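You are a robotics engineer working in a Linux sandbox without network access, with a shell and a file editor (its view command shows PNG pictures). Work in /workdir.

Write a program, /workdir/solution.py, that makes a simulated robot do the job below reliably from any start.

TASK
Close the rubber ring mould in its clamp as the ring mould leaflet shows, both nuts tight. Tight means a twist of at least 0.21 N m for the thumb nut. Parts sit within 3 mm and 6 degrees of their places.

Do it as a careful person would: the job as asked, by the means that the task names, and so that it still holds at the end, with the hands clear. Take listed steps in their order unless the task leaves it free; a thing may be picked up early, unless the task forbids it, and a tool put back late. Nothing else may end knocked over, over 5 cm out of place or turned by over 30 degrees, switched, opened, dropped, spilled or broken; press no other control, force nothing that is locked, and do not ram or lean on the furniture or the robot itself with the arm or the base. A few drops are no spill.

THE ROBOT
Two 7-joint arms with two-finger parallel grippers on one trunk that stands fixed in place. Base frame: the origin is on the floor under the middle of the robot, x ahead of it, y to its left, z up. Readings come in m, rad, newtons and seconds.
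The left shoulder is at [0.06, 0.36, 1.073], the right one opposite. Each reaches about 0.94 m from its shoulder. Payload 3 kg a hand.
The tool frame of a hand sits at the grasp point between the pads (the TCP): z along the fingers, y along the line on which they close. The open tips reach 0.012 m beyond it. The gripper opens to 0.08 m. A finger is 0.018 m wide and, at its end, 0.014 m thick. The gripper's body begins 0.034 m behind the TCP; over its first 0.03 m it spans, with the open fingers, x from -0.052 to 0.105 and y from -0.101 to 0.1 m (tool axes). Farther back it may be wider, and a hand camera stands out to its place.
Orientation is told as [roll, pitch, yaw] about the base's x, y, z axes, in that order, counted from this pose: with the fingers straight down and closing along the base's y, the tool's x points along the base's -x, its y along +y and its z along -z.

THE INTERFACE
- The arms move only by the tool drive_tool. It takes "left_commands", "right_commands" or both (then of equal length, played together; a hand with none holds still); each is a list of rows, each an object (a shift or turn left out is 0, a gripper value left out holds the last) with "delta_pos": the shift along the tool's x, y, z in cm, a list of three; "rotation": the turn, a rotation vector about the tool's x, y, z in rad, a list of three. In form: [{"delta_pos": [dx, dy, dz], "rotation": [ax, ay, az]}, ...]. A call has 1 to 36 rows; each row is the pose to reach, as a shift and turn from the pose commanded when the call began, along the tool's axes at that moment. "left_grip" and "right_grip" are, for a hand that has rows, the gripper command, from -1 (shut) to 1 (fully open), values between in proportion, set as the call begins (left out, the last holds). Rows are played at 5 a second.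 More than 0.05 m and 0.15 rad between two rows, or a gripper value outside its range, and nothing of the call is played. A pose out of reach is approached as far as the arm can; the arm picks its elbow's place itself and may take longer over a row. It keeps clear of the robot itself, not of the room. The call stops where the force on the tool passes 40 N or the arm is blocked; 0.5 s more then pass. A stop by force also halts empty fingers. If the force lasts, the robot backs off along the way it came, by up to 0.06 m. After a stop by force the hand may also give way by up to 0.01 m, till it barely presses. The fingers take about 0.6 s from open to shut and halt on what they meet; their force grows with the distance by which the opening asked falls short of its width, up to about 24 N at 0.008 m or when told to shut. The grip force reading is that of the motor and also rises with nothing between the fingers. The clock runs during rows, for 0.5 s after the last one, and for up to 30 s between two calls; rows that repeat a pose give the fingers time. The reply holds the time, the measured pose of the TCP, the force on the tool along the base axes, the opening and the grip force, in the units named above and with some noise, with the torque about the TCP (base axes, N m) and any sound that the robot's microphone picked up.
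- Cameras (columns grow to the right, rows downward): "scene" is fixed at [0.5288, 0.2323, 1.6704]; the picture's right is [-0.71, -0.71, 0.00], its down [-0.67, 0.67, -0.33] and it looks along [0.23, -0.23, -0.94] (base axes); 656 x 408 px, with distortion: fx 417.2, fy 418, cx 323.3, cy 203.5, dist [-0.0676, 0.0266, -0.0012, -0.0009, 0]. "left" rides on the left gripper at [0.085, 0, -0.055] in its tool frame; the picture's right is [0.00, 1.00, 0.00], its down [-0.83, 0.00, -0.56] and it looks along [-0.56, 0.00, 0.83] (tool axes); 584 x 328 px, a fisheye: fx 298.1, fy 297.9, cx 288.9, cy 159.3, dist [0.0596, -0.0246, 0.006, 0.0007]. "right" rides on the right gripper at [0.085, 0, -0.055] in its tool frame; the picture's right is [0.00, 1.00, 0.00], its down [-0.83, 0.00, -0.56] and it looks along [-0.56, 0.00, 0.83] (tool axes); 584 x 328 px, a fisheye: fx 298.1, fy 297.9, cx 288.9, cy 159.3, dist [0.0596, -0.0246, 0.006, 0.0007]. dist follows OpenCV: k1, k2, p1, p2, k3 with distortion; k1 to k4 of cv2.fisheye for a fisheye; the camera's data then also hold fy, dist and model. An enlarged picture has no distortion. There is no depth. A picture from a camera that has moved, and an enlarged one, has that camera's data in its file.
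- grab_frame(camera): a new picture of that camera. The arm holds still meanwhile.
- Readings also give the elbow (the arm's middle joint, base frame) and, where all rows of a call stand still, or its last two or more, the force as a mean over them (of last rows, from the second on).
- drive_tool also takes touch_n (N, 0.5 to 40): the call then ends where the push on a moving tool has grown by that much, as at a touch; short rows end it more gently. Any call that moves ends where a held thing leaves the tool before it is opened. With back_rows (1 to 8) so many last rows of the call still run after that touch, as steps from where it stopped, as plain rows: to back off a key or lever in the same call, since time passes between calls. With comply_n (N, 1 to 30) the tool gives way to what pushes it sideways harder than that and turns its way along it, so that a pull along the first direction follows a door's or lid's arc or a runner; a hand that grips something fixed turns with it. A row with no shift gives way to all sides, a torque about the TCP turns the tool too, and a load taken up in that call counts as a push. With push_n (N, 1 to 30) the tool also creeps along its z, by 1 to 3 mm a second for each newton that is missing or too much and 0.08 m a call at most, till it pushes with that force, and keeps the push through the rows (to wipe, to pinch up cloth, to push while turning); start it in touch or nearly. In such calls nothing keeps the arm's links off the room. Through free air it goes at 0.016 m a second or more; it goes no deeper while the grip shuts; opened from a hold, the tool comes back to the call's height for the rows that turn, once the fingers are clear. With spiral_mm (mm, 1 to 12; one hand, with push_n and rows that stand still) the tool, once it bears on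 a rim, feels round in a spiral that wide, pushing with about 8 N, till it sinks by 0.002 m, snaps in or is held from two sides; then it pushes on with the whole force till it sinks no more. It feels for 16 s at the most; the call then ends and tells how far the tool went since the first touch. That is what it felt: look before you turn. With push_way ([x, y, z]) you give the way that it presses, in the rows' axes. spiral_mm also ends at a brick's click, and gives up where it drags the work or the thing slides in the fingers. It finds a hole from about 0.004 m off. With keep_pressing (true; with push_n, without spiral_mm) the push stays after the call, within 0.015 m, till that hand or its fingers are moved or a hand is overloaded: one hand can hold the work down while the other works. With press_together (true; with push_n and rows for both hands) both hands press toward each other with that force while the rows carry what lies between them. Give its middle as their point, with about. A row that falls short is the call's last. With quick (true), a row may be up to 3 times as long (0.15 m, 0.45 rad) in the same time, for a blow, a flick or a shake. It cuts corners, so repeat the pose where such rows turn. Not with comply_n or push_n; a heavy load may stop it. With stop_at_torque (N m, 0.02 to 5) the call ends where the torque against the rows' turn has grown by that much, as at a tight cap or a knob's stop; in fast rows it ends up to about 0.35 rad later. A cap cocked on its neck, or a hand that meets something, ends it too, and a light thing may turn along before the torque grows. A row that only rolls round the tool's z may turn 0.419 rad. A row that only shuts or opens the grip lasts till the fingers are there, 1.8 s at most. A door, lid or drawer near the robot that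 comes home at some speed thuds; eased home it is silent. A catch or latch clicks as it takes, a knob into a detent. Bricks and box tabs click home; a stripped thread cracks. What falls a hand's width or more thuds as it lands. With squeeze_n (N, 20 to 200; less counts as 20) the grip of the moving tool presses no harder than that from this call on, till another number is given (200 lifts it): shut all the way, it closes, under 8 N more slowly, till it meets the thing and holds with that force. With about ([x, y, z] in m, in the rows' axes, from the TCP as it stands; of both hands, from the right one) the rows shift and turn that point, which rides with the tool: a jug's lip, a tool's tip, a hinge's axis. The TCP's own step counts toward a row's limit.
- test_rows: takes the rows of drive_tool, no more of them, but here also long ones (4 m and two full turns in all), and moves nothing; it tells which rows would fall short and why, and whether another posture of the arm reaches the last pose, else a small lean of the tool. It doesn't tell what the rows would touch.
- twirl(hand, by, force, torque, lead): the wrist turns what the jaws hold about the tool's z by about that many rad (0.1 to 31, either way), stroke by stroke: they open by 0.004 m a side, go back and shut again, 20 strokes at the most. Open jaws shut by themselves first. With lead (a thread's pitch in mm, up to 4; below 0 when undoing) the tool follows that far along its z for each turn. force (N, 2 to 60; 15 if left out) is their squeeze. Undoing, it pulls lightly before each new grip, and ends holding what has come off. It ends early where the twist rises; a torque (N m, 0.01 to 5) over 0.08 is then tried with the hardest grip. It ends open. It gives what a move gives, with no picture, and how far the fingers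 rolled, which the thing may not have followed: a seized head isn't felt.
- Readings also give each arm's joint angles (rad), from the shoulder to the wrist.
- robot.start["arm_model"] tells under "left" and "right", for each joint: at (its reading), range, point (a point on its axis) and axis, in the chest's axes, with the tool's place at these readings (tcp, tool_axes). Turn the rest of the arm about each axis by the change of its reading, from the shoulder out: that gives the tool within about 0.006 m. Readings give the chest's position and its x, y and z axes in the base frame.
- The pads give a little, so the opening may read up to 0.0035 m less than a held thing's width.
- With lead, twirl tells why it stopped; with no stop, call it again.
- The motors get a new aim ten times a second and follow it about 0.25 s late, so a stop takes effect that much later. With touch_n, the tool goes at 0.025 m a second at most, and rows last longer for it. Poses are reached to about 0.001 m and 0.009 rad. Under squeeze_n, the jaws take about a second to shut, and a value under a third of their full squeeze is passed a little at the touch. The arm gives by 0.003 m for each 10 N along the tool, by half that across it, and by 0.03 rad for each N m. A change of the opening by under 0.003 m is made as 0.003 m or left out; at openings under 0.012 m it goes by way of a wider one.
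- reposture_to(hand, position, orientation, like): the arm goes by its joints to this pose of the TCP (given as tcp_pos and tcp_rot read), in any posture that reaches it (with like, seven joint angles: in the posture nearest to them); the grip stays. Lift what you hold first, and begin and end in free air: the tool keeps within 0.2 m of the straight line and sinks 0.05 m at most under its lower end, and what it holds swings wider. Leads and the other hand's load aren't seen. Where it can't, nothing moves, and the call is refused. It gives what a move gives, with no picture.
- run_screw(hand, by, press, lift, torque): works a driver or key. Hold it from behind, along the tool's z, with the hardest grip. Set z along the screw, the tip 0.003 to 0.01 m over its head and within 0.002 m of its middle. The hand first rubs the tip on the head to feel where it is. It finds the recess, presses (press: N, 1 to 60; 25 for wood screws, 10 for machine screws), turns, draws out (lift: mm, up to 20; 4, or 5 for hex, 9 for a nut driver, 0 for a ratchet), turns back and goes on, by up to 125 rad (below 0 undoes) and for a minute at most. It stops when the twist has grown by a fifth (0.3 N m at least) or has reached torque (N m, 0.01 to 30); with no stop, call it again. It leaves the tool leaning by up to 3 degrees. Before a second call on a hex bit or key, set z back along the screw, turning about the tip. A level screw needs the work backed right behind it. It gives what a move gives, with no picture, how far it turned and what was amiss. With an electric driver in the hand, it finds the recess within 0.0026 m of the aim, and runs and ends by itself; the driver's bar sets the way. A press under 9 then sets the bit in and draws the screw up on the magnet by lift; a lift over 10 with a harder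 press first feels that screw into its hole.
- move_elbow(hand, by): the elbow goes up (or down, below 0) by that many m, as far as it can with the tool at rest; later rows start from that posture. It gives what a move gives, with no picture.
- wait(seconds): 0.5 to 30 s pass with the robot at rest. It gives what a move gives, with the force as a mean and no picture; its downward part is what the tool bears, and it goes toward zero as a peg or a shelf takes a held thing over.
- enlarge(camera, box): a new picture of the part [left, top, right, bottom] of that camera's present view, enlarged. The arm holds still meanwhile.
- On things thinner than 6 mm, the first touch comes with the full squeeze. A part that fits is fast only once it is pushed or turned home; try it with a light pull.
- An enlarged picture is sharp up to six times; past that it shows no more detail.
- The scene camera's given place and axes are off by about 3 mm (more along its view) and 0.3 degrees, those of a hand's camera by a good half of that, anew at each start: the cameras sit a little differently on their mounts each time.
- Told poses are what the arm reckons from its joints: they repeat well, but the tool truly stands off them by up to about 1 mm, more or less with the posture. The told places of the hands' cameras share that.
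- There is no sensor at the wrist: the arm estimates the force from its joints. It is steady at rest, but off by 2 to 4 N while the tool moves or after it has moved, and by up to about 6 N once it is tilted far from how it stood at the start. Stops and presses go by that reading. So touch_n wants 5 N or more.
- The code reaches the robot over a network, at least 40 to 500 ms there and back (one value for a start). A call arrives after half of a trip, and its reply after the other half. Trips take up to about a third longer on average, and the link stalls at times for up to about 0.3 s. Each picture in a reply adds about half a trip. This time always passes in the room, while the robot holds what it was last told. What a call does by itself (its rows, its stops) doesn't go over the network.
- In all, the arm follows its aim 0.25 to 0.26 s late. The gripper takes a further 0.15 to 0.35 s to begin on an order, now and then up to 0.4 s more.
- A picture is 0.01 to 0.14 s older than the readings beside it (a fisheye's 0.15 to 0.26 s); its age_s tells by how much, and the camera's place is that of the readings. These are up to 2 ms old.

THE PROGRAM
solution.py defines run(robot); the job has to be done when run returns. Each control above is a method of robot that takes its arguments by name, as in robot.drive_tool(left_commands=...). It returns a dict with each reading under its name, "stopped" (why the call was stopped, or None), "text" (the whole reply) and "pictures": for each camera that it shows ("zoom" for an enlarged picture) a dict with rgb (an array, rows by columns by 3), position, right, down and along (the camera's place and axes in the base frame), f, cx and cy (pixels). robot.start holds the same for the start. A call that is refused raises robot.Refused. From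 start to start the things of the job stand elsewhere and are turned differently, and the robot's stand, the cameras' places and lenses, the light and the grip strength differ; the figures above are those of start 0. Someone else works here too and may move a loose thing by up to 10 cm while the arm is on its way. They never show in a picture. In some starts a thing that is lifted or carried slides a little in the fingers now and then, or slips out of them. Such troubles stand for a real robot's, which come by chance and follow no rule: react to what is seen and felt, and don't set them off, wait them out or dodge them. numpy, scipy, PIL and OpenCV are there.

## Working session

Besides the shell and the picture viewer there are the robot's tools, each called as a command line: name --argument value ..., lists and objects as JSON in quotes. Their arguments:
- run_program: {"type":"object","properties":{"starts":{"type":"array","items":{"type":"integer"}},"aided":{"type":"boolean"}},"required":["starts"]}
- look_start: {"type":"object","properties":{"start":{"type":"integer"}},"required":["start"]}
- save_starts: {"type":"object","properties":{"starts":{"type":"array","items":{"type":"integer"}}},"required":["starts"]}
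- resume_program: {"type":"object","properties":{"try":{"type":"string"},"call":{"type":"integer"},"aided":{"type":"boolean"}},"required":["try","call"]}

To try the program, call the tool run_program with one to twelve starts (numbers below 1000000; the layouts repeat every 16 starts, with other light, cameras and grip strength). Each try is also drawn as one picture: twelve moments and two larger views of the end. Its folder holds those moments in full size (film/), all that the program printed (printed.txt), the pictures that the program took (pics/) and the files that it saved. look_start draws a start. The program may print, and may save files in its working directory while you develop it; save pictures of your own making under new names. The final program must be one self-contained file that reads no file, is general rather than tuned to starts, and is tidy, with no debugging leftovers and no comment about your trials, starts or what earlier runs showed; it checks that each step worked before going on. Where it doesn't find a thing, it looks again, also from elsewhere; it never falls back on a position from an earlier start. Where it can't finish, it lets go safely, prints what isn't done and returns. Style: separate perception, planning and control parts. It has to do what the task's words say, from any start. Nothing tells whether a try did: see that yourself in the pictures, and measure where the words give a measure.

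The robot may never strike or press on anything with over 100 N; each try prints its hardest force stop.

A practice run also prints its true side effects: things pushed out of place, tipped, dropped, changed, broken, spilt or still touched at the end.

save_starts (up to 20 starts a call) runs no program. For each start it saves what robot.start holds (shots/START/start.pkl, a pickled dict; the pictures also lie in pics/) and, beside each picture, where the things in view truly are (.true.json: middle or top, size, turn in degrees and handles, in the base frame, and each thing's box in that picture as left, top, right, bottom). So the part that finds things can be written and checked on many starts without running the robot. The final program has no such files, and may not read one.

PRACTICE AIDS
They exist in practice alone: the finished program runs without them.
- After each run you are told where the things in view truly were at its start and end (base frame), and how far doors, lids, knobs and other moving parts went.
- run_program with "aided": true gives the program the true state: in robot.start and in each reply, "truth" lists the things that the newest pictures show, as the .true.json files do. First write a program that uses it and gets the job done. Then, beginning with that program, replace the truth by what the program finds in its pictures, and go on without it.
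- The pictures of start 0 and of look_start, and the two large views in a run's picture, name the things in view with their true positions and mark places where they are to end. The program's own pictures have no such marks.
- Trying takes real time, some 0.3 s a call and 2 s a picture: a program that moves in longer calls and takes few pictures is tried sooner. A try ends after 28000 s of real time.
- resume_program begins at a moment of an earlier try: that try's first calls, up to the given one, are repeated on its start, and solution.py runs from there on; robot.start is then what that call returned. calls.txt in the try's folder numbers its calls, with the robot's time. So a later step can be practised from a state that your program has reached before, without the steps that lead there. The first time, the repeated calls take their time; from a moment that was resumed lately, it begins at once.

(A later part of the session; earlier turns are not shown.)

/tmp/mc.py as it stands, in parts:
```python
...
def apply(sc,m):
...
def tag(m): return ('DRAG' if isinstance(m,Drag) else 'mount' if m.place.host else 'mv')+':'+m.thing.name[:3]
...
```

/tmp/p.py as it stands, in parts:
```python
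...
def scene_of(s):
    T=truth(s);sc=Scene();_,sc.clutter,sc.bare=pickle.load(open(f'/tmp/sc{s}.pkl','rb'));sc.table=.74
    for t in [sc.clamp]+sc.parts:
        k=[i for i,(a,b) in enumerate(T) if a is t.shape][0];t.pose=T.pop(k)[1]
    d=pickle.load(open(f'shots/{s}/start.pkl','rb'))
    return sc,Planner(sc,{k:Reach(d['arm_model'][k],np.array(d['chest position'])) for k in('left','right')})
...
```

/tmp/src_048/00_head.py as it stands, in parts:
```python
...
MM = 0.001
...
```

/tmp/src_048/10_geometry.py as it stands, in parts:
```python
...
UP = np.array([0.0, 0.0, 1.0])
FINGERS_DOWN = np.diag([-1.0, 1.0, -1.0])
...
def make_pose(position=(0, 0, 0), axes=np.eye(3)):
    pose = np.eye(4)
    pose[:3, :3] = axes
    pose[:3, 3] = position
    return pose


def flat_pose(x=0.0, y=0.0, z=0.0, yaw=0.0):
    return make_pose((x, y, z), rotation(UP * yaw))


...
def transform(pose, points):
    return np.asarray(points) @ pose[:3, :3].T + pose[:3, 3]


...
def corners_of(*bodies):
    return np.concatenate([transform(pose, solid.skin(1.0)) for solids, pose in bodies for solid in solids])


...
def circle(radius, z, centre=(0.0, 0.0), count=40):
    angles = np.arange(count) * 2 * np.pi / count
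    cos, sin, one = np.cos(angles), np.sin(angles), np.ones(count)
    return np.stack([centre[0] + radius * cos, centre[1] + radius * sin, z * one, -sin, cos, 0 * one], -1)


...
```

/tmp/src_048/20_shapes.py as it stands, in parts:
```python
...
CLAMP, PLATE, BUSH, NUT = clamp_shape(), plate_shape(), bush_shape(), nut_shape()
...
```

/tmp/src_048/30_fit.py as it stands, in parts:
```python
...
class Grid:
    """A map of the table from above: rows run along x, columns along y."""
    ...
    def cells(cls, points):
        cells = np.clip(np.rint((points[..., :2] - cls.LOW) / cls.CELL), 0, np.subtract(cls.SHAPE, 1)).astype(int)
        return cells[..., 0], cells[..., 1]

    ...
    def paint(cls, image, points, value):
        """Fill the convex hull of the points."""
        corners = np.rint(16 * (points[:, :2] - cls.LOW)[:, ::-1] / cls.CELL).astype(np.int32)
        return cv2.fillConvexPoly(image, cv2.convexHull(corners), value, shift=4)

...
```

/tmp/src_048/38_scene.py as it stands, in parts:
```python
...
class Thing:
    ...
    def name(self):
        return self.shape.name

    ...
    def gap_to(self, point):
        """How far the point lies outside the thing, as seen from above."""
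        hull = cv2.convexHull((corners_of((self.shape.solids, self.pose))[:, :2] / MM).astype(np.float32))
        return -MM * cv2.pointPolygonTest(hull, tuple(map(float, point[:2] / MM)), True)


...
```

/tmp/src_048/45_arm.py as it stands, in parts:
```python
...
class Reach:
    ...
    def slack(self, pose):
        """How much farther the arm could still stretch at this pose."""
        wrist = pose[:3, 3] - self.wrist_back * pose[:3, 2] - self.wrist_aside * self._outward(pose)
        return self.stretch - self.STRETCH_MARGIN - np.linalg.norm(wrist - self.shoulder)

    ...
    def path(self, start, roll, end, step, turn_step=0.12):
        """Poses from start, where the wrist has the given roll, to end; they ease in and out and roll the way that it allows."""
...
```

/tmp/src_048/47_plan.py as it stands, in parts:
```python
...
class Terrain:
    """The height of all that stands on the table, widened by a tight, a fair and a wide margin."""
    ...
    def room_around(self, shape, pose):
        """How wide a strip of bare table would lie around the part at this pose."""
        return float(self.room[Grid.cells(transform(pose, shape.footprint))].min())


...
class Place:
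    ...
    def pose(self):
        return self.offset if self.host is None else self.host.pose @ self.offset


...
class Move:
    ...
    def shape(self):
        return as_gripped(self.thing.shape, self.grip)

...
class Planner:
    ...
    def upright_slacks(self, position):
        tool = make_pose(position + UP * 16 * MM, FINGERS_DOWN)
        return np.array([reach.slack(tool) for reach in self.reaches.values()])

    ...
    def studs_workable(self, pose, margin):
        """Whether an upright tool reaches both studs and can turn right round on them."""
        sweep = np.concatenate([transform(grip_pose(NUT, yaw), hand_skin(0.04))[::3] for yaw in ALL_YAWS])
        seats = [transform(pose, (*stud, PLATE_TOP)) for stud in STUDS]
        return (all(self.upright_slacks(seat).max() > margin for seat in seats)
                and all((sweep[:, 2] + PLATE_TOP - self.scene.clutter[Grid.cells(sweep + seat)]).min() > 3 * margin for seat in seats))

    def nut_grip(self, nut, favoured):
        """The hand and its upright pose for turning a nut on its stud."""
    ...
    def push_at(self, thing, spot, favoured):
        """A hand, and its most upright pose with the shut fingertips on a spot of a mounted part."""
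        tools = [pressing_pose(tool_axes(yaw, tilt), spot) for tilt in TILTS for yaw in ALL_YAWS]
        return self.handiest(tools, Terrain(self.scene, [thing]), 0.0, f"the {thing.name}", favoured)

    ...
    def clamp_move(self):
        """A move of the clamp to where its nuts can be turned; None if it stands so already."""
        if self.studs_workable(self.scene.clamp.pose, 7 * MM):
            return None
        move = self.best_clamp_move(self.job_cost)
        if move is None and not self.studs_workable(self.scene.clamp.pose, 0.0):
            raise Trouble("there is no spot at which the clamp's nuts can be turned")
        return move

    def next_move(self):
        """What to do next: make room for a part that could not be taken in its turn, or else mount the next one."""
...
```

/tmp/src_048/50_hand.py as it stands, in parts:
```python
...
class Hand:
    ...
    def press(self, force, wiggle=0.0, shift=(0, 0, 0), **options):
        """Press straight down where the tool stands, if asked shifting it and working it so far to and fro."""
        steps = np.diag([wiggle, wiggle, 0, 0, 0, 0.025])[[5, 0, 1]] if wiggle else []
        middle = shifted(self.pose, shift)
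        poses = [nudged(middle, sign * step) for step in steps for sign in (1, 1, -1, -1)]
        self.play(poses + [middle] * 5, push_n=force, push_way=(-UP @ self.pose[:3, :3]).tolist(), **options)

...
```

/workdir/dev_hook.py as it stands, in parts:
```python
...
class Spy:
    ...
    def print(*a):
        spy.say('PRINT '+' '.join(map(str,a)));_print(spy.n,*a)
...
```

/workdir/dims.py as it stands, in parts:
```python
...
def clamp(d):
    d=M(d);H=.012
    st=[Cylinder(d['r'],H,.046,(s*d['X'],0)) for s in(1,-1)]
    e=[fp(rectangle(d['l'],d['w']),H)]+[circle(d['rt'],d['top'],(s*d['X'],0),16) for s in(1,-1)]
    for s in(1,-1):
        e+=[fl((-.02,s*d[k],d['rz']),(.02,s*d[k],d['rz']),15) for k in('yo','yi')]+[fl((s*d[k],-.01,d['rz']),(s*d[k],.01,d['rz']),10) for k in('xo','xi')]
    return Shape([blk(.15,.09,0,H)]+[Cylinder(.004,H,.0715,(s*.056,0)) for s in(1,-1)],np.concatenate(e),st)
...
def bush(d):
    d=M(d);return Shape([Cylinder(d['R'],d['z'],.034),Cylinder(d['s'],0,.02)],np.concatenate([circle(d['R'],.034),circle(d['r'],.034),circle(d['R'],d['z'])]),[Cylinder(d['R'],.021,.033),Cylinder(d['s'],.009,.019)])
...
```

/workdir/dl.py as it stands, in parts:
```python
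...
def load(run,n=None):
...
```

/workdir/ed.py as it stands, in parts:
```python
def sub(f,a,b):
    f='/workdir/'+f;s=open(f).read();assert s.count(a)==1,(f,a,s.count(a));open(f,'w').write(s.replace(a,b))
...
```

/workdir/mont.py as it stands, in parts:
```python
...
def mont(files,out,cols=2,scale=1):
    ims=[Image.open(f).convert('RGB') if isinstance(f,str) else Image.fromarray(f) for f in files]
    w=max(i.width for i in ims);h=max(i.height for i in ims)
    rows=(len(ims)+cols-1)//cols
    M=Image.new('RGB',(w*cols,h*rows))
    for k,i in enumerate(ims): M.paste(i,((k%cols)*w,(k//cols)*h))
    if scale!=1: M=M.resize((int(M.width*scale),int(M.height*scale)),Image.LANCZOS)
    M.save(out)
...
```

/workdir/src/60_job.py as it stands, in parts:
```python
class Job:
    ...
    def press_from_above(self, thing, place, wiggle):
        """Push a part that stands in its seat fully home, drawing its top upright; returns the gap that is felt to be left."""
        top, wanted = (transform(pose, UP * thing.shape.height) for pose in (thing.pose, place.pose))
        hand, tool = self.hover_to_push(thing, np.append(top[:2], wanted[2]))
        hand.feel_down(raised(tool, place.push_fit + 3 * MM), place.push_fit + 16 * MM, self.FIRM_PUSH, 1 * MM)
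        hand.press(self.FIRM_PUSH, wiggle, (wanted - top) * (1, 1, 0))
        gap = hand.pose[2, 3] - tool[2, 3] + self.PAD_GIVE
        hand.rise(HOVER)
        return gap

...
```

```bash
cd /workdir && export OMP_NUM_THREADS=1 && python - <<'E'
from ed import *
sub('src/47_plan.py','''        if self.studs_workable(self.scene.clamp.pose, 7 * MM):''','''        if self.studs_workable(self.scene.clamp.pose, (2 if self.scene.mounted else 7) * MM):''')
sub('src/60_job.py','''        hand.press(self.FIRM_PUSH, wiggle, (wanted - top) * (1, 1, 0))
''','''        if hand.pose[2, 3] - tool[2, 3] + self.PAD_GIVE > self.FULLY_SEATED:
            hand.press(self.FIRM_PUSH, wiggle, (wanted - top) * (1, 1, 0))
''')
E
cat > /tmp/rl.py <<'E'
import sys; sys.path.insert(0,'/tmp')
from mc import *
import traceback
def origin(s):
    J={}
    for c in('scene','left','right'):
        for t in json.load(open(f'/workdir/shots/{s}/pics/000_{c}.true.json'))['things']: J[t['name']]=np.array(t['centre'][:2])
    for n,d in(('bush block',(0,0)),('orange case',(.05,-.165)),('black case',(.14,-.17)),('white card box inner wall',(.234,-.36))):
        if n in J: return J[n]+d
    return np.array([.82,.24])
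def gap(a,c): return min(min(a.gap_to(p) for p in transform(c.pose,c.shape.footprint)),min(c.gap_to(p) for p in transform(a.pose,a.shape.footprint)))
def make(k):
    s=k%16;rng=np.random.default_rng(k);sc,P=scene_of(s);b=origin(s);T=[sc.clamp]+sc.parts
    ter=Terrain(sc,T);done=[]
    for t in T:
        for _ in range(3000):
            xy=b+(rng.uniform((-.12,-.27),(.02,-.11)) if t is sc.clamp else rng.uniform((-.28,-.35),(.10,.17)))
            t.pose=flat_pose(*xy,.74,rng.uniform(-np.pi,np.pi))
            if ter.room_around(t.shape,t.pose)>14*MM and all(np.linalg.norm(t.position-o.position)>.2 or gap(t,o)>18*MM for o in done): break
        done.append(t)
    return sc,P
def go(k):
    sc,P=make(k);o=[];t0=time.time()
    try:
        while len(sc.mounted)<8 and len(o)<20:
            m=P.clamp_move() or P.next_move();o.append(('SL' if getattr(m,'slides',0) else '')+tag(m));apply(sc,m)
            if m.thing.shape is NUT and m.thing in sc.mounted: P.nut_grip(m.thing,None)
        P.push_at(sc.bush,transform(sc.bush.pose,UP*BUSH.height),None)
    except Trouble as e: o.append('STUCK '+str(e))
    except Exception: o.append('STUCK '+traceback.format_exc())
    return k,len(sc.mounted)==8 and 'STUCK' not in o[-1],[x for x in o if not x.startswith('mount')],round(time.time()-t0)
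if __name__=='__main__':
    import multiprocessing as mp,collections
    K=range(int(sys.argv[1]),int(sys.argv[2])) if len(sys.argv)==3 else map(int,sys.argv[1].split(','))
    with mp.Pool(2) as p: R=p.map(go,K,2)
    print(sum(r[1] for r in R),'/',len(R),'max time',max(r[3] for r in R))
    print(collections.Counter(' '.join(r[2]) for r in R if r[1]).most_common(30))
    for r in R:
        if not r[1]: print(r)
E
timeout 570 python /tmp/rl.py 0 128
```

```text
112 / 128 max time 15
[('', 43), ('SLmv:cla', 13), ('mv:yel', 12), ('mv:pin', 7), ('mv:thu', 6), ('DRAG:pre', 5), ('mv:thu mv:thu', 4), ('SLmv:cla mv:thu', 3), ('SLmv:cla mv:thu mv:thu', 2), ('mv:thu mv:yel', 2), ('mv:yel DRAG:pre', 2), ('SLmv:cla mv:sto', 1), ('mv:yel mv:pin DRAG:pre', 1), ('SLmv:cla mv:yel mv:thu mv:thu', 1), ('mv:pin DRAG:pre', 1), ('mv:yel DRAG:thu mv:thu', 1), ('DRAG:pre mv:thu', 1), ('SLmv:cla mv:thu mv:yel', 1), ('mv:pre', 1), ('mv:sto mv:spr', 1), ('DRAG:pre mv:pre mv:thu', 1), ('mv:sto', 1), ('SLmv:cla mv:pin mv:thu', 1), ('mv:thu mv:thu mv:yel', 1)]
(0, False, ['SLmv:cla', 'mv:thu', 'STUCK the pressure plate cannot be brought to its place'], 15)
(15, False, ['SLmv:cla', 'mv:thu', 'mv:sli', 'STUCK the yellow mould half cannot be brought to its place'], 8)
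(21, False, ["STUCK there is no spot at which the clamp's nuts can be turned"], 0)
(32, False, ['mv:pin', 'DRAG:sto', 'STUCK the thumb nut cannot be brought to its place'], 7)
(37, False, ['SLmv:cla', 'mv:thu', 'STUCK the yellow mould half cannot be brought to its place'], 3)
(39, False, ['STUCK the pressure plate cannot be brought to its place'], 3)
(48, False, ['SLmv:cla', 'mv:pin', 'STUCK the thumb nut cannot be brought to its place'], 9)
(53, False, ['mv:thu', 'mv:thu', 'STUCK the yellow mould half cannot be brought to its place'], 1)
(61, False, ['mv:thu', 'STUCK the yellow mould half cannot be brought to its place'], 1)
(63, False, ['mv:cla', 'mv:thu', 'STUCK the slim core cannot be brought to its place'], 8)
(64, False, ['SLmv:cla', 'DRAG:pre', 'mv:thu', 'STUCK the stout core cannot be brought to its place'], 13)
(79, False, ['SLmv:cla', 'mv:pin', 'STUCK the thumb nut cannot be brought to its place'], 7)
(85, False, ['mv:pre', 'STUCK the pink mould half cannot be brought to its place'], 1)
(96, False, ['SLmv:cla', 'mv:thu', 'STUCK the pressure plate cannot be brought to its place'], 13)
(101, False, ["STUCK there is no spot at which the clamp's nuts can be turned"], 0)
(111, False, ['mv:yel', 'STUCK the pressure plate cannot be brought to its place'], 3)
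```

```bash
cd /workdir && export OMP_NUM_THREADS=1 && cat src/45_arm.py && cat > /tmp/rv.py <<'E'
import sys; sys.path.insert(0,'/tmp')
from rl import *
def pic(k):
    sc,P=make(k);msg=''
    try:
        for _ in range(20):
            if len(sc.mounted)==8: break
            m=P.clamp_move() or P.next_move();apply(sc,m)
    except Trouble as e: msg=str(e)
    t=next((t for t in sc.loose if t.name in msg),sc.clamp)
    ter=Terrain(sc);im=np.zeros(Grid.SHAPE+(3,),np.uint8);im[sc.bare]=(90,60,30);im[sc.clutter>0]=(110,110,110);im[sc.clutter>.03]=(200,200,200)
    for x in [sc.clamp]+sc.parts:
        Grid.paint(im,corners_of((x.shape.solids,x.pose)),{'gold':(0,200,230),'pink':(180,120,255),'steel':(170,200,170),'black':(0,0,0)}[x.shape.colour])
    for R in P.reaches.values():
        for a in np.arange(-1.5,1.5,.02):
            r=max(r for r in np.arange(.5,1,.004) if r==.5 or R.slack(make_pose((*(R.shoulder[:2]+r*np.array([np.cos(a),np.sin(a)])),.756),FINGERS_DOWN))>0)
            c=Grid.cells(R.shoulder[:2]+r*np.array([np.cos(a),np.sin(a)]));cv2.circle(im,(int(c[1]),int(c[0])),1,(0,255,0),-1)
    c=Grid.cells(t.position);cv2.circle(im,(int(c[1]),int(c[0])),4,(0,0,255),-1)
    im=np.ascontiguousarray(im[120:440,170:600][::-1,::-1]);cv2.putText(im,f'{k} {t.name[:8]} {P.upright_slacks(t.position).max()*1e3:.0f}',(5,18),0,.6,(255,255,255),2)
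    return im
if __name__=='__main__':
    import multiprocessing as mp
    with mp.Pool(2) as p: L=p.map(pic,map(int,sys.argv[1].split(',')))
    mont(L,'v/a.png',4,1)
E
python /tmp/rv.py 0,15,21,32,37,39,48,53,61,63,64,79,85,96,101,111
```

```text
# ======================================================================================
# Planning
# ======================================================================================

class Reach:
    """What one arm can reach, and the paths of its tool."""

    STRETCH_MARGIN = 0.009
    ROLL_MARGIN = 0.25

    def __init__(self, model, chest):
        points = np.array(model["point"]) + chest
        axes = np.array(model["axis"])
        start = make_pose(np.array(model["tcp"]) + chest, np.array(model["tool_axes"]).T)
        wrist = transform(inverse(start), points[5])
        self.shoulder = points[0]
        self.stretch = np.linalg.norm(points[3] - points[0]) + np.linalg.norm(points[5] - points[3])
        self.wrist_back, self.wrist_aside = -wrist[2], np.hypot(*wrist[:2])
        self.roll_sense = -np.sign(axes[6] @ start[:3, 2])
        self.roll_zero = heading_of(wrist) - self.roll_sense * model["at"][6]
        self.roll_range = np.sort(self.roll_of_joint(np.array(model["range"][6])))

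    def roll_of_joint(self, angle):
        return self.roll_zero + self.roll_sense * angle

    def _forearm(self, pose):
        """Roughly the forearm's direction, with the elbow up."""
        return unit(unit(pose[:3, 3] - self.wrist_back * pose[:3, 2] - self.shoulder) - 0.25 * UP)

    def _outward(self, pose):
        """The direction from the wrist to the tool's axis."""
        forearm, along = self._forearm(pose), pose[:3, 2]
        return unit(forearm - (forearm @ along) * along)

    def bend(self, pose):
        """The angle by which the tool points more steeply down than the forearm."""
        forearm, along = self._forearm(pose), pose[:3, 2]
        return np.arccos(forearm @ along) * np.sign(forearm[2] - along[2] + 0.2)

    def slack(self, pose):
        """How much farther the arm could still stretch at this pose."""
        wrist = pose[:3, 3] - self.wrist_back * pose[:3, 2] - self.wrist_aside * self._outward(pose)
        return self.stretch - self.STRETCH_MARGIN - np.linalg.norm(wrist - self.shoulder)

    def roll(self, pose):
        """The last joint's turn at this pose, counted anticlockwise from above."""
        outward = self._outward(pose) @ pose[:3, :3]
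        middle = self.roll_range.mean()
        return middle + wrapped(heading_of(-outward) - middle)

    def roll_slack(self, pose):
        roll = self.roll(pose)
        return min(roll - self.roll_range[0], self.roll_range[1] - roll) - self.ROLL_MARGIN

    def allows(self, pose):
        return self.slack(pose) > 0 and self.roll_slack(pose) > 0

    def _swing_and_twist(self, pose, roll):
        swing = swing_between(-UP, pose[:3, 2])
        twist = yaw_of(rotation(-swing) @ pose[:3, :3] @ FINGERS_DOWN)
        expected = heading_of(pose[:3, 3] - self.shoulder) + roll
        return np.append(swing, expected + wrapped(twist - expected))

    def path(self, start, roll, end, step, turn_step=0.12):
        """Poses from start, where the wrist has the given roll, to end; they ease in and out and roll the way that it allows."""
        travel = end[:3, 3] - start[:3, 3]
        slight = is_near(start, raised(end, -travel[2]), 0.03, 0.15)
        first, last = self._swing_and_twist(start, roll), self._swing_and_twist(end, roll if slight else self.roll(end))
        length = max(np.linalg.norm(travel) / step, np.linalg.norm(last - first) / turn_step)
        count = int(np.ceil(length)) + (2 if length > 2 else 0) or 1
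        pace = np.minimum(1, np.minimum(np.arange(count) + 1, count - np.arange(count)) / 3) if length > 2 else np.ones(count)
        pace = pace if pace.sum() >= length else np.insert(pace, count // 2, 1.0)
        poses = []
        for share in np.cumsum(pace) / pace.sum():
            turn = first + share * (last - first)
            poses.append(make_pose(start[:3, 3] + share * travel, rotation(turn[:3]) @ tool_axes(turn[3])))
        return poses
```

View /workdir/v/a.png

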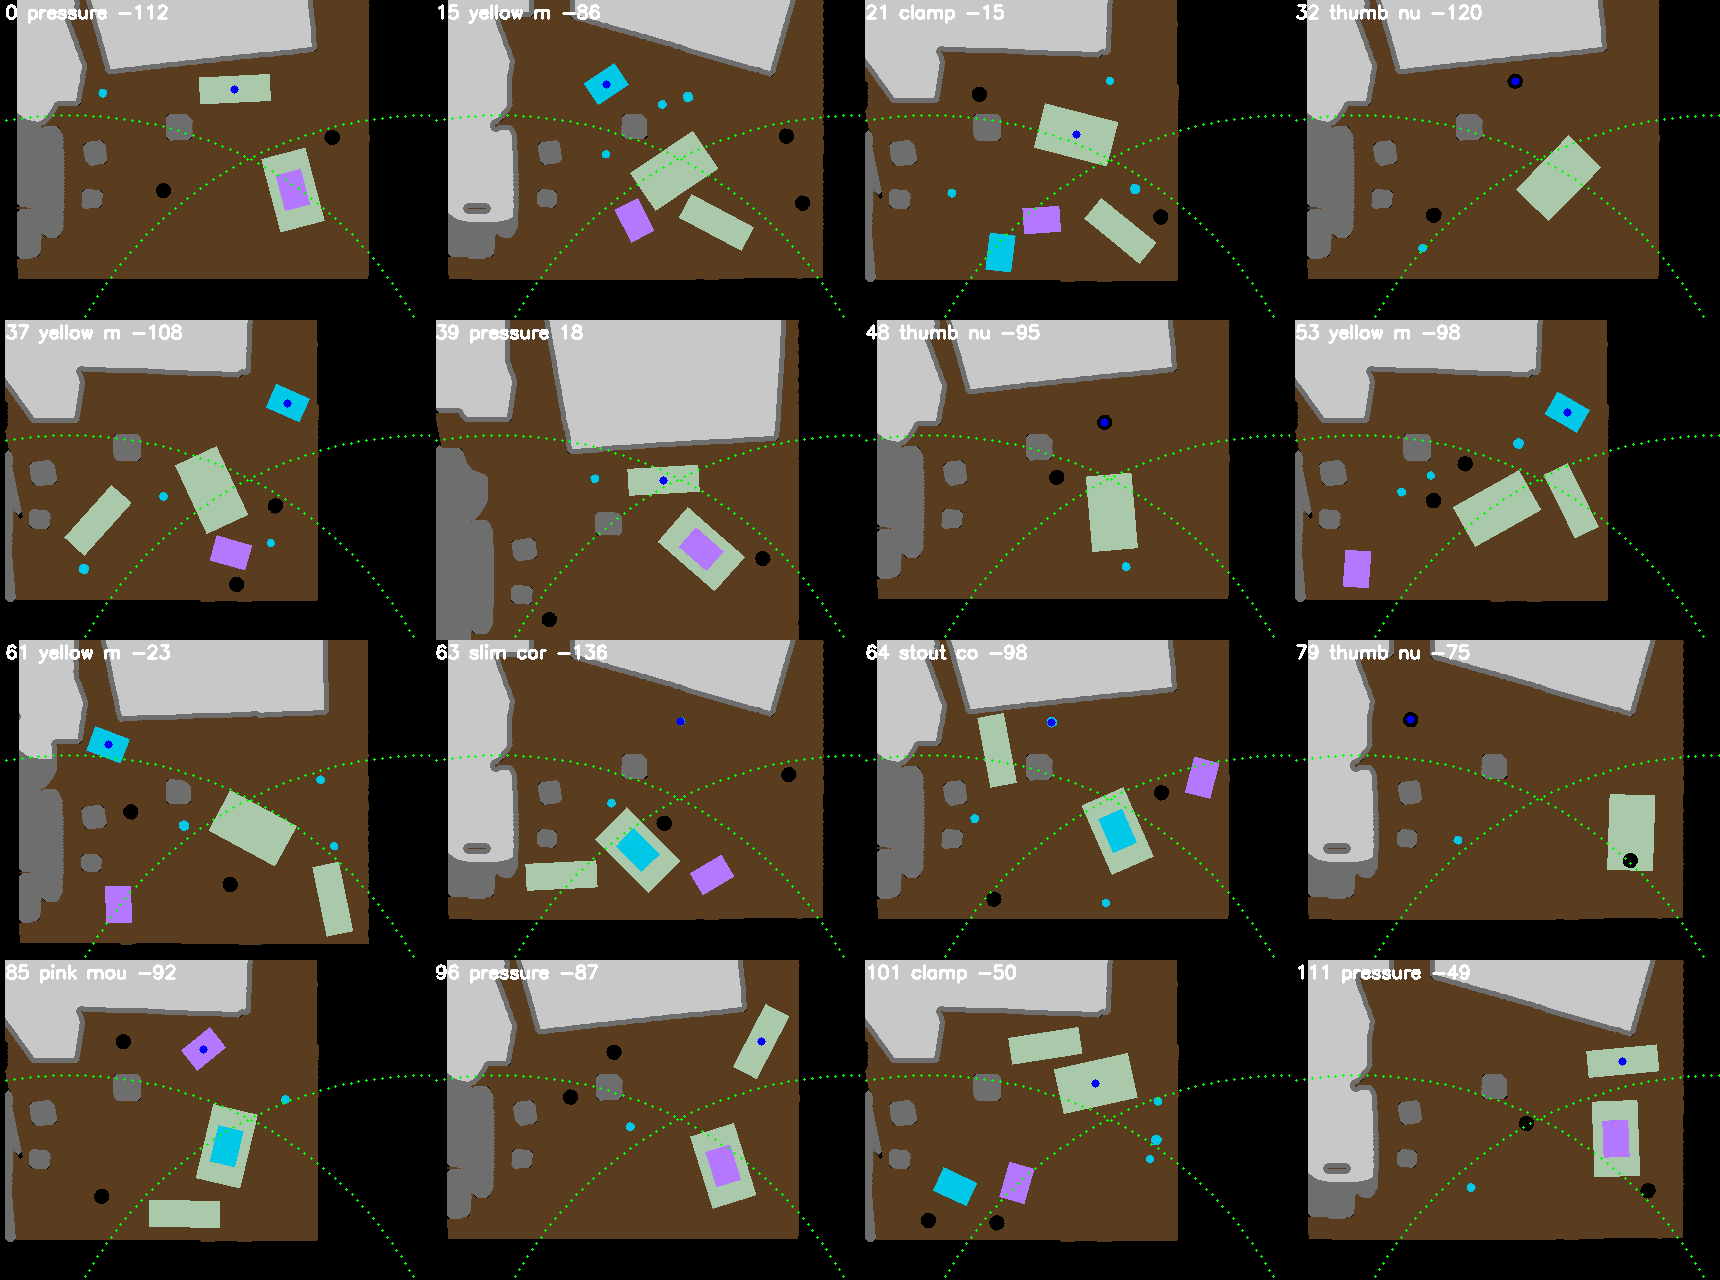

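```bash
cd /workdir && wc -l src/*.py && cat build.sh && diff -ru /tmp/src_048 src | head -100
```

```text
    23 src/00_head.py
   185 src/10_geometry.py
   151 src/20_shapes.py
   247 src/30_fit.py
   200 src/35_find.py
    90 src/36_astray.py
   314 src/38_scene.py
    79 src/45_arm.py
   533 src/47_plan.py
    51 src/48_views.py
   188 src/50_hand.py
   490 src/60_job.py
  2551 total
#!/bin/bash
cd /workdir
cat src/*.py > solution.py
if [ "$1" != final ]; then cat dev_hook.py >> solution.py; fi
python -m py_compile solution.py
diff -ru /tmp/src_048/47_plan.py src/47_plan.py
--- /tmp/src_048/47_plan.py	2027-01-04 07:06:45.239714188 +0000
+++ src/47_plan.py	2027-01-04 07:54:33.623274046 +0000
@@ -499,7 +499,7 @@
 
     def clamp_move(self):
         """A move of the clamp to where its nuts can be turned; None if it stands so already."""
-        if self.studs_workable(self.scene.clamp.pose, 7 * MM):
+        if self.studs_workable(self.scene.clamp.pose, (2 if self.scene.mounted else 7) * MM):
             return None
         move = self.best_clamp_move(self.job_cost)
         if move is None and not self.studs_workable(self.scene.clamp.pose, 0.0):
diff -ru /tmp/src_048/60_job.py src/60_job.py
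--- /tmp/src_048/60_job.py	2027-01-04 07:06:45.239751788 +0000
+++ src/60_job.py	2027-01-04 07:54:33.623899717 +0000
@@ -270,7 +270,8 @@
         top, wanted = (transform(pose, UP * thing.shape.height) for pose in (thing.pose, place.pose))
         hand, tool = self.hover_to_push(thing, np.append(top[:2], wanted[2]))
         hand.feel_down(raised(tool, place.push_fit + 3 * MM), place.push_fit + 16 * MM, self.FIRM_PUSH, 1 * MM)
-        hand.press(self.FIRM_PUSH, wiggle, (wanted - top) * (1, 1, 0))
+        if hand.pose[2, 3] - tool[2, 3] + self.PAD_GIVE > self.FULLY_SEATED:
+            hand.press(self.FIRM_PUSH, wiggle, (wanted - top) * (1, 1, 0))
         gap = hand.pose[2, 3] - tool[2, 3] + self.PAD_GIVE
         hand.rise(HOVER)
         return gap
```

```bash
cd /workdir && cat src/00_head.py src/10_geometry.py src/20_shapes.py
```

```text
"""Close the rubber ring mould in its clamp, in the order of the leaflet.

The file has five parts: geometry, the shapes of the things, perception, planning and control.
Lengths are in metres, poses are 4 x 4 matrices, and a part's origin is the middle of its underside.
"""
import copy
import itertools
from contextlib import contextmanager, suppress
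from dataclasses import dataclass, field, replace
from functools import cached_property, lru_cache

import cv2
import numpy as np
from scipy import ndimage
from scipy.spatial.transform import Rotation

MM = 0.001


class Trouble(Exception):
    """A step did not work out."""


# ======================================================================================
# Geometry
# ======================================================================================

UP = np.array([0.0, 0.0, 1.0])
FINGERS_DOWN = np.diag([-1.0, 1.0, -1.0])
ALL_YAWS = np.radians(np.arange(0, 360, 15))


def rotation(vector):
    return Rotation.from_rotvec(vector).as_matrix()


def rotation_vector(matrix):
    return Rotation.from_matrix(matrix[:3, :3]).as_rotvec()


def make_pose(position=(0, 0, 0), axes=np.eye(3)):
    pose = np.eye(4)
    pose[:3, :3] = axes
    pose[:3, 3] = position
    return pose


def flat_pose(x=0.0, y=0.0, z=0.0, yaw=0.0):
    return make_pose((x, y, z), rotation(UP * yaw))


def tool_axes(yaw, tilt=0.0):
    """Fingers down, turned by yaw, then tipped away from the camera's side by tilt."""
    return rotation(UP * yaw) @ rotation([0, -tilt, 0]) @ FINGERS_DOWN


def inverse(pose):
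    return make_pose(-pose[:3, :3].T @ pose[:3, 3], pose[:3, :3].T)


def transform(pose, points):
    return np.asarray(points) @ pose[:3, :3].T + pose[:3, 3]


def shifted(pose, shift):
    return make_pose(pose[:3, 3] + shift, pose[:3, :3])


def raised(pose, height):
    return shifted(pose, UP * height)


def nudged(pose, step):
    """The pose shifted by step[:3] and turned about its own origin by step[3:]."""
    return make_pose(pose[:3, 3] + step[:3], rotation(step[3:]) @ pose[:3, :3])


def yaw_of(pose):
    return float(np.arctan2(pose[1, 0], pose[0, 0]))


def lean_of(pose):
    return float(np.arccos(np.clip(pose[2, 2], -1, 1)))


def is_upright(pose):
    return pose[2, 2] > 0.5


def heading_of(direction):
    return float(np.arctan2(direction[1], direction[0]))


def wrapped(angle, period=2 * np.pi):
    return (angle + period / 2) % period - period / 2


def unit(vectors):
    return vectors / np.maximum(np.linalg.norm(vectors, axis=-1, keepdims=True), 1e-12)


def swing_between(start, end):
    """The rotation vector of the shortest turn that takes one direction to another."""
    axis = np.cross(start, end)
    return unit(axis) * np.arctan2(np.linalg.norm(axis), start @ end)


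def pose_difference(target, pose):
    return np.concatenate([target[:3, 3] - pose[:3, 3], rotation_vector(target[:3, :3] @ pose[:3, :3].T)])


def is_near(pose, other, distance, angle):
    return np.abs(pose[:3, 3] - other[:3, 3]).max() < distance and np.abs(pose_difference(pose, other)[3:]).max() < angle


def slab_span(start, step, low, high):
    """The stretch of start + t * step that lies between low and high."""
    step = np.where(np.abs(step) < 1e-12, 1e-12, step)
    first, second = (low - start) / step, (high - start) / step
    return np.minimum(first, second), np.maximum(first, second)


@dataclass
class Box:
    low: tuple
    high: tuple

    def distance(self, points):
        beyond = np.maximum(self.low - points, points - self.high)
        return np.linalg.norm(np.maximum(beyond, 0), axis=-1) + np.minimum(beyond.max(-1), 0)

    def hides(self, eye, points, margin):
        enter, leave = slab_span(eye, points - eye, np.subtract(self.low, margin), np.add(self.high, margin))
        return np.maximum(enter.max(-1), 0) < np.minimum(leave.min(-1), 1)

    def grown(self, margin):
        return Box(np.subtract(self.low, margin), np.add(self.high, margin))

    def skin(self, spacing):
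        ticks = [np.linspace(a, b, int(np.ceil((b - a) / spacing)) + 1) for a, b in zip(self.low, self.high)]
        points = np.stack(np.meshgrid(*ticks), -1).reshape(-1, 3)
        return points[self.distance(points) > -1e-6]


@dataclass
class Cylinder:
    radius: float
    bottom: float
    top: float
    centre: tuple = (0.0, 0.0)

    def distance(self, points):
        beyond = np.stack([np.linalg.norm(points[..., :2] - self.centre, axis=-1) - self.radius,
                           np.maximum(self.bottom - points[..., 2], points[..., 2] - self.top)], -1)
        return np.linalg.norm(np.maximum(beyond, 0), axis=-1) + np.minimum(beyond.max(-1), 0)

    def hides(self, eye, points, margin):
        start, step = eye[:2] - self.centre, points - eye
        square = np.maximum((step[:, :2] ** 2).sum(-1), 1e-12)
        nearest = -(step[:, :2] @ start) / square
        inside = nearest ** 2 - (start @ start - (self.radius + margin) ** 2) / square
        half = np.sqrt(np.maximum(inside, 0))
        enter, leave = slab_span(eye[2], step[:, 2], self.bottom - margin, self.top + margin)
        enter, leave = np.maximum(enter, nearest - half), np.minimum(leave, nearest + half)
        return (inside > 0) & (np.maximum(enter, 0) < np.minimum(leave, 1))

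    def grown(self, margin):
        return Cylinder(self.radius + margin, self.bottom - margin, self.top + margin, self.centre)

    def skin(self, spacing):
        levels = np.linspace(self.bottom, self.top, int(np.ceil((self.top - self.bottom) / spacing)) + 1)
        return np.concatenate([circle(self.radius, z, self.centre, 12)[:, :3] for z in levels])

    def flanks(self, eye):
        """The two lines along which the side passes out of sight."""
        towards = eye[:2] - self.centre
        spread = np.arccos(min(self.radius / max(np.linalg.norm(towards), 1e-9), 1.0))
        angles = np.arctan2(towards[1], towards[0]) + np.array([-spread, spread])
        feet = self.centre + self.radius * np.stack([np.cos(angles), np.sin(angles)], -1)
        return np.concatenate([line((*foot, self.bottom), (*foot, self.top), 1 * MM) for foot in feet])


def corners_of(*bodies):
    return np.concatenate([transform(pose, solid.skin(1.0)) for solids, pose in bodies for solid in solids])


def line(start, end, spacing=2 * MM):
    """Samples of a straight edge: each row holds a point and the edge's direction there."""
    start, end = np.array(start), np.array(end)
    count = max(2, int(np.linalg.norm(end - start) / spacing))
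    points = start + (np.arange(count)[:, None] + 1) / (count + 1) * (end - start)
    return np.hstack([points, np.tile(unit(end - start), (count, 1))])


def circle(radius, z, centre=(0.0, 0.0), count=40):
    angles = np.arange(count) * 2 * np.pi / count
    cos, sin, one = np.cos(angles), np.sin(angles), np.ones(count)
    return np.stack([centre[0] + radius * cos, centre[1] + radius * sin, z * one, -sin, cos, 0 * one], -1)


def polygon(corners, z):
    return np.concatenate([line((*a, z), (*b, z)) for a, b in zip(corners, np.roll(corners, -1, 0))])


def rectangle(length, width):
    return np.array([(1, 1), (-1, 1), (-1, -1), (1, -1)]) * (length / 2, width / 2)


# ======================================================================================
# The shapes of the parts and of the hand
# ======================================================================================

@dataclass(eq=False)
class Shape:
    """A part: its solids and the edges that a picture shows of it.

    It looks the same after a turn by period, is gripped across width, and has the given outline
    from the height of its waist up to its top. Riders are other shapes, with their poses, that move with it.
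    Rests are the poses in which it lies on the table when it has toppled. A reversible part is the same
    upside down; another may show the further edges of its underside then.
    """

    name: str
    colour: str
    height: float
    solids: list
    edges: np.ndarray
    round_sides: list = field(default_factory=list)
    period: float = 2 * np.pi
    width: float = 0.0
    outline: np.ndarray = None
    waist: float = 0.0
    riders: tuple = ()
    soft: bool = False
    rests: tuple = ()
    reversible: bool = False
    underside: tuple = ()

    @property
    def is_round(self):
        return self.period == 0

    @cached_property
    def footprint(self):
        return np.unique(self.solids[0].skin(10 * MM) * (1, 1, 0), axis=0)

    def gap_under(self, pose, seat):
        """How high the highest point of the underside is above the seat."""
        return transform(pose, self.footprint)[:, 2].max() - seat[2, 3]

    def padded(self, margin):
        return [solid.grown(margin) for solid in self.solids]

    def squeezed_to(self, opening):
        """The shape as it is between the fingers: a rubber block gets narrower."""
        if not self.soft:
            return self
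        scale = np.array([1, opening / self.width, 1])
        return replace(self, edges=self.edges * np.tile(scale, 2), solids=[Box(box.low * scale, box.high * scale) for box in self.solids])


def block(length, width, bottom, top, x=0.0, y=0.0):
    return Box((x - length / 2, y - width / 2, bottom), (x + length / 2, y + width / 2, top))


BASE_TOP, RIB_TOP, STUD_TOP = 12 * MM, 17 * MM, 72 * MM
HALF_HEIGHT, BORE_DEPTH, PLATE_HEIGHT, STEM_LENGTH = 16 * MM, 8 * MM, 8 * MM, 20 * MM
STUDS = [(56 * MM, 0.0), (-56 * MM, 0.0)]
STOUT_BORE, SLIM_BORE, SPRUE = (16 * MM, 0.0), (-17 * MM, 0.0), (0.0, -17 * MM)
PLATE_TOP = BASE_TOP + 2 * HALF_HEIGHT + PLATE_HEIGHT
THREAD_PITCH, THREAD_START = 1.25 * MM, PLATE_TOP + 7.3 * MM


def clamp_shape():
    ribs = [block(48 * MM, 5 * MM, BASE_TOP, RIB_TOP, y=side * 28.5 * MM) for side in (1, -1)]
    ribs += [block(5 * MM, 24 * MM, BASE_TOP, RIB_TOP, x=side * 39.5 * MM) for side in (1, -1)]
    studs = [Cylinder(3.95 * MM, BASE_TOP, STUD_TOP - 1 * MM, centre) for centre in STUDS]
    edges = [polygon(rectangle(149.4 * MM, 89.4 * MM), BASE_TOP - 0.6 * MM)]
    edges += [circle(3 * MM, STUD_TOP, centre, 14) for centre in STUDS]
    return Shape("clamp", "steel", BASE_TOP, [block(149.6 * MM, 89.6 * MM, 0, BASE_TOP - 0.5 * MM)] + ribs + studs,
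                 np.concatenate(edges), [Cylinder(3.95 * MM, 22 * MM, STUD_TOP - 2 * MM, centre) for centre in STUDS],
                 period=np.pi, width=62 * MM, outline=rectangle(150 * MM, 90 * MM), waist=BASE_TOP)


def half_shape(name, colour, bevel, circles_above, circles_below):
    def circles(sizes, z):
        return [circle(radius * MM, z, centre, int(4 * radius + 8)) for radius, centre in sizes]

    corners = rectangle(72 * MM, 50 * MM)
    edges = [polygon(rectangle(72 * MM - bevel, 50 * MM - bevel), HALF_HEIGHT - bevel / 3), polygon(corners, bevel)]
    edges += [line((*corner, 0), (*corner, HALF_HEIGHT)) for corner in corners * (1 - bevel / 0.08)] + circles(circles_above, HALF_HEIGHT)
    return Shape(name, colour, HALF_HEIGHT, [block(72 * MM, 50 * MM, 0, HALF_HEIGHT)], np.concatenate(edges),
                 width=50 * MM, outline=corners, waist=3 * MM, soft=True, underside=tuple(circles(circles_below, 0.0)))


def plate_shape():
    edges = [polygon(rectangle(140 * MM, 52 * MM), PLATE_HEIGHT)]
    edges += [circle(4.6 * MM, PLATE_HEIGHT, centre, 28) for centre in STUDS]
    edges += [circle(3.8 * MM, PLATE_HEIGHT, (0.0, side * SPRUE[1]), 24) for side in (1, -1)]
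    return Shape("pressure plate", "steel", PLATE_HEIGHT, [block(140 * MM, 52 * MM, 0, PLATE_HEIGHT)], np.concatenate(edges),
                 period=np.pi, width=52 * MM, outline=rectangle(140 * MM, 52 * MM), waist=PLATE_HEIGHT, reversible=True)


def turned_over(quarters, middle, lift):
    """The pose of a round part turned over about the point so high on its axis, which then lies at lift."""
    return make_pose(UP * lift, rotation([0, quarters * np.pi / 2, 0])) @ flat_pose(z=-middle)


def core_shape(name, radius):
    height, chamfer = 23 * MM, 1.35 * MM
    body, ends = Cylinder(radius, chamfer, height - chamfer), Cylinder(radius - 1.18 * MM, 0, height)
    edges = [circle(solid.radius, z) for solid in (body, ends) for z in (solid.top, solid.bottom)]
    return Shape(name, "gold", height, [body, ends], np.concatenate(edges), [body], period=0, width=2 * radius,
                 outline=circle(radius, 0)[:, :2], waist=10 * MM, rests=(turned_over(1, height / 2, radius),), reversible=True)


def bush_shape():
    height = 34 * MM
    head, stem = Cylinder(8 * MM, STEM_LENGTH, height), Cylinder(2.8 * MM, 0, STEM_LENGTH)
    edges = [circle(8 * MM, height), circle(6.14 * MM, height), circle(8 * MM, STEM_LENGTH), circle(2.8 * MM, 0, count=16)]
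    return Shape("sprue bush", "gold", height, [head, stem], np.concatenate(edges), [head, stem], period=0, width=16 * MM,
                 outline=circle(8 * MM, 0)[:, :2], waist=24 * MM,
                 rests=(turned_over(1, 27 * MM, 8 * MM), turned_over(2, 27 * MM, 7 * MM)))


def nut_shape():
    height, collar = 15 * MM, 5 * MM
    corners = circle(15 * MM, 0, count=12)[:, :2]
    edges = [polygon(corners, height), polygon(corners, collar), circle(4.22 * MM, height, count=28)]
    return Shape("thumb nut", "black", height, [Cylinder(14.6 * MM, collar, height), Cylinder(10 * MM, 0, collar)],
                 np.concatenate(edges), period=np.pi / 6, width=29 * MM, outline=corners, waist=collar + 2 * MM,
                 underside=(circle(10 * MM, 0), circle(4.22 * MM, 0, count=28)))


CLAMP, PLATE, BUSH, NUT = clamp_shape(), plate_shape(), bush_shape(), nut_shape()
RING_GROOVES, PINK_HOLES = [(12.8, STOUT_BORE), (10.54, SLIM_BORE)], [(10.04, STOUT_BORE), (7.76, SLIM_BORE), (3.18, SPRUE)]
YELLOW = half_shape("yellow mould half", "gold", 0.3 * MM, RING_GROOVES, [])
PINK = half_shape("pink mould half", "pink", 0.0, PINK_HOLES, PINK_HOLES)
STOUT, SLIM = core_shape("stout core", 9.75 * MM), core_shape("slim core", 7.45 * MM)

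FINGER_TIP = 12 * MM
FULL_OPENING = 80 * MM
HAND_BODY = [Box((-22 * MM, -101 * MM, -112 * MM), (22 * MM, 101 * MM, -34 * MM)),
             Box((-53 * MM, -18 * MM, -82 * MM), (-22 * MM, 18 * MM, -44 * MM)),
             Cylinder(46 * MM, -220 * MM, -100 * MM)]
HAND_CAMERA = Box((74 * MM, -14 * MM, -84 * MM), (109 * MM, 14 * MM, -48 * MM))


def hand_solids(opening):
    """The fingers and the hand's body in the tool's frame."""
    half = opening / 2
    fingers = []
    for side in (1, -1):
        fingers.append(block(19 * MM, 15 * MM, -9 * MM, FINGER_TIP, y=side * (half + 7 * MM)))
        fingers.append(block(21 * MM, 17 * MM, -21 * MM, -9 * MM, y=side * (half + 13.5 * MM)))
        fingers.append(block(21 * MM, 17 * MM, -34 * MM, -21 * MM, y=side * (half + 18 * MM)))
    return fingers + HAND_BODY
```

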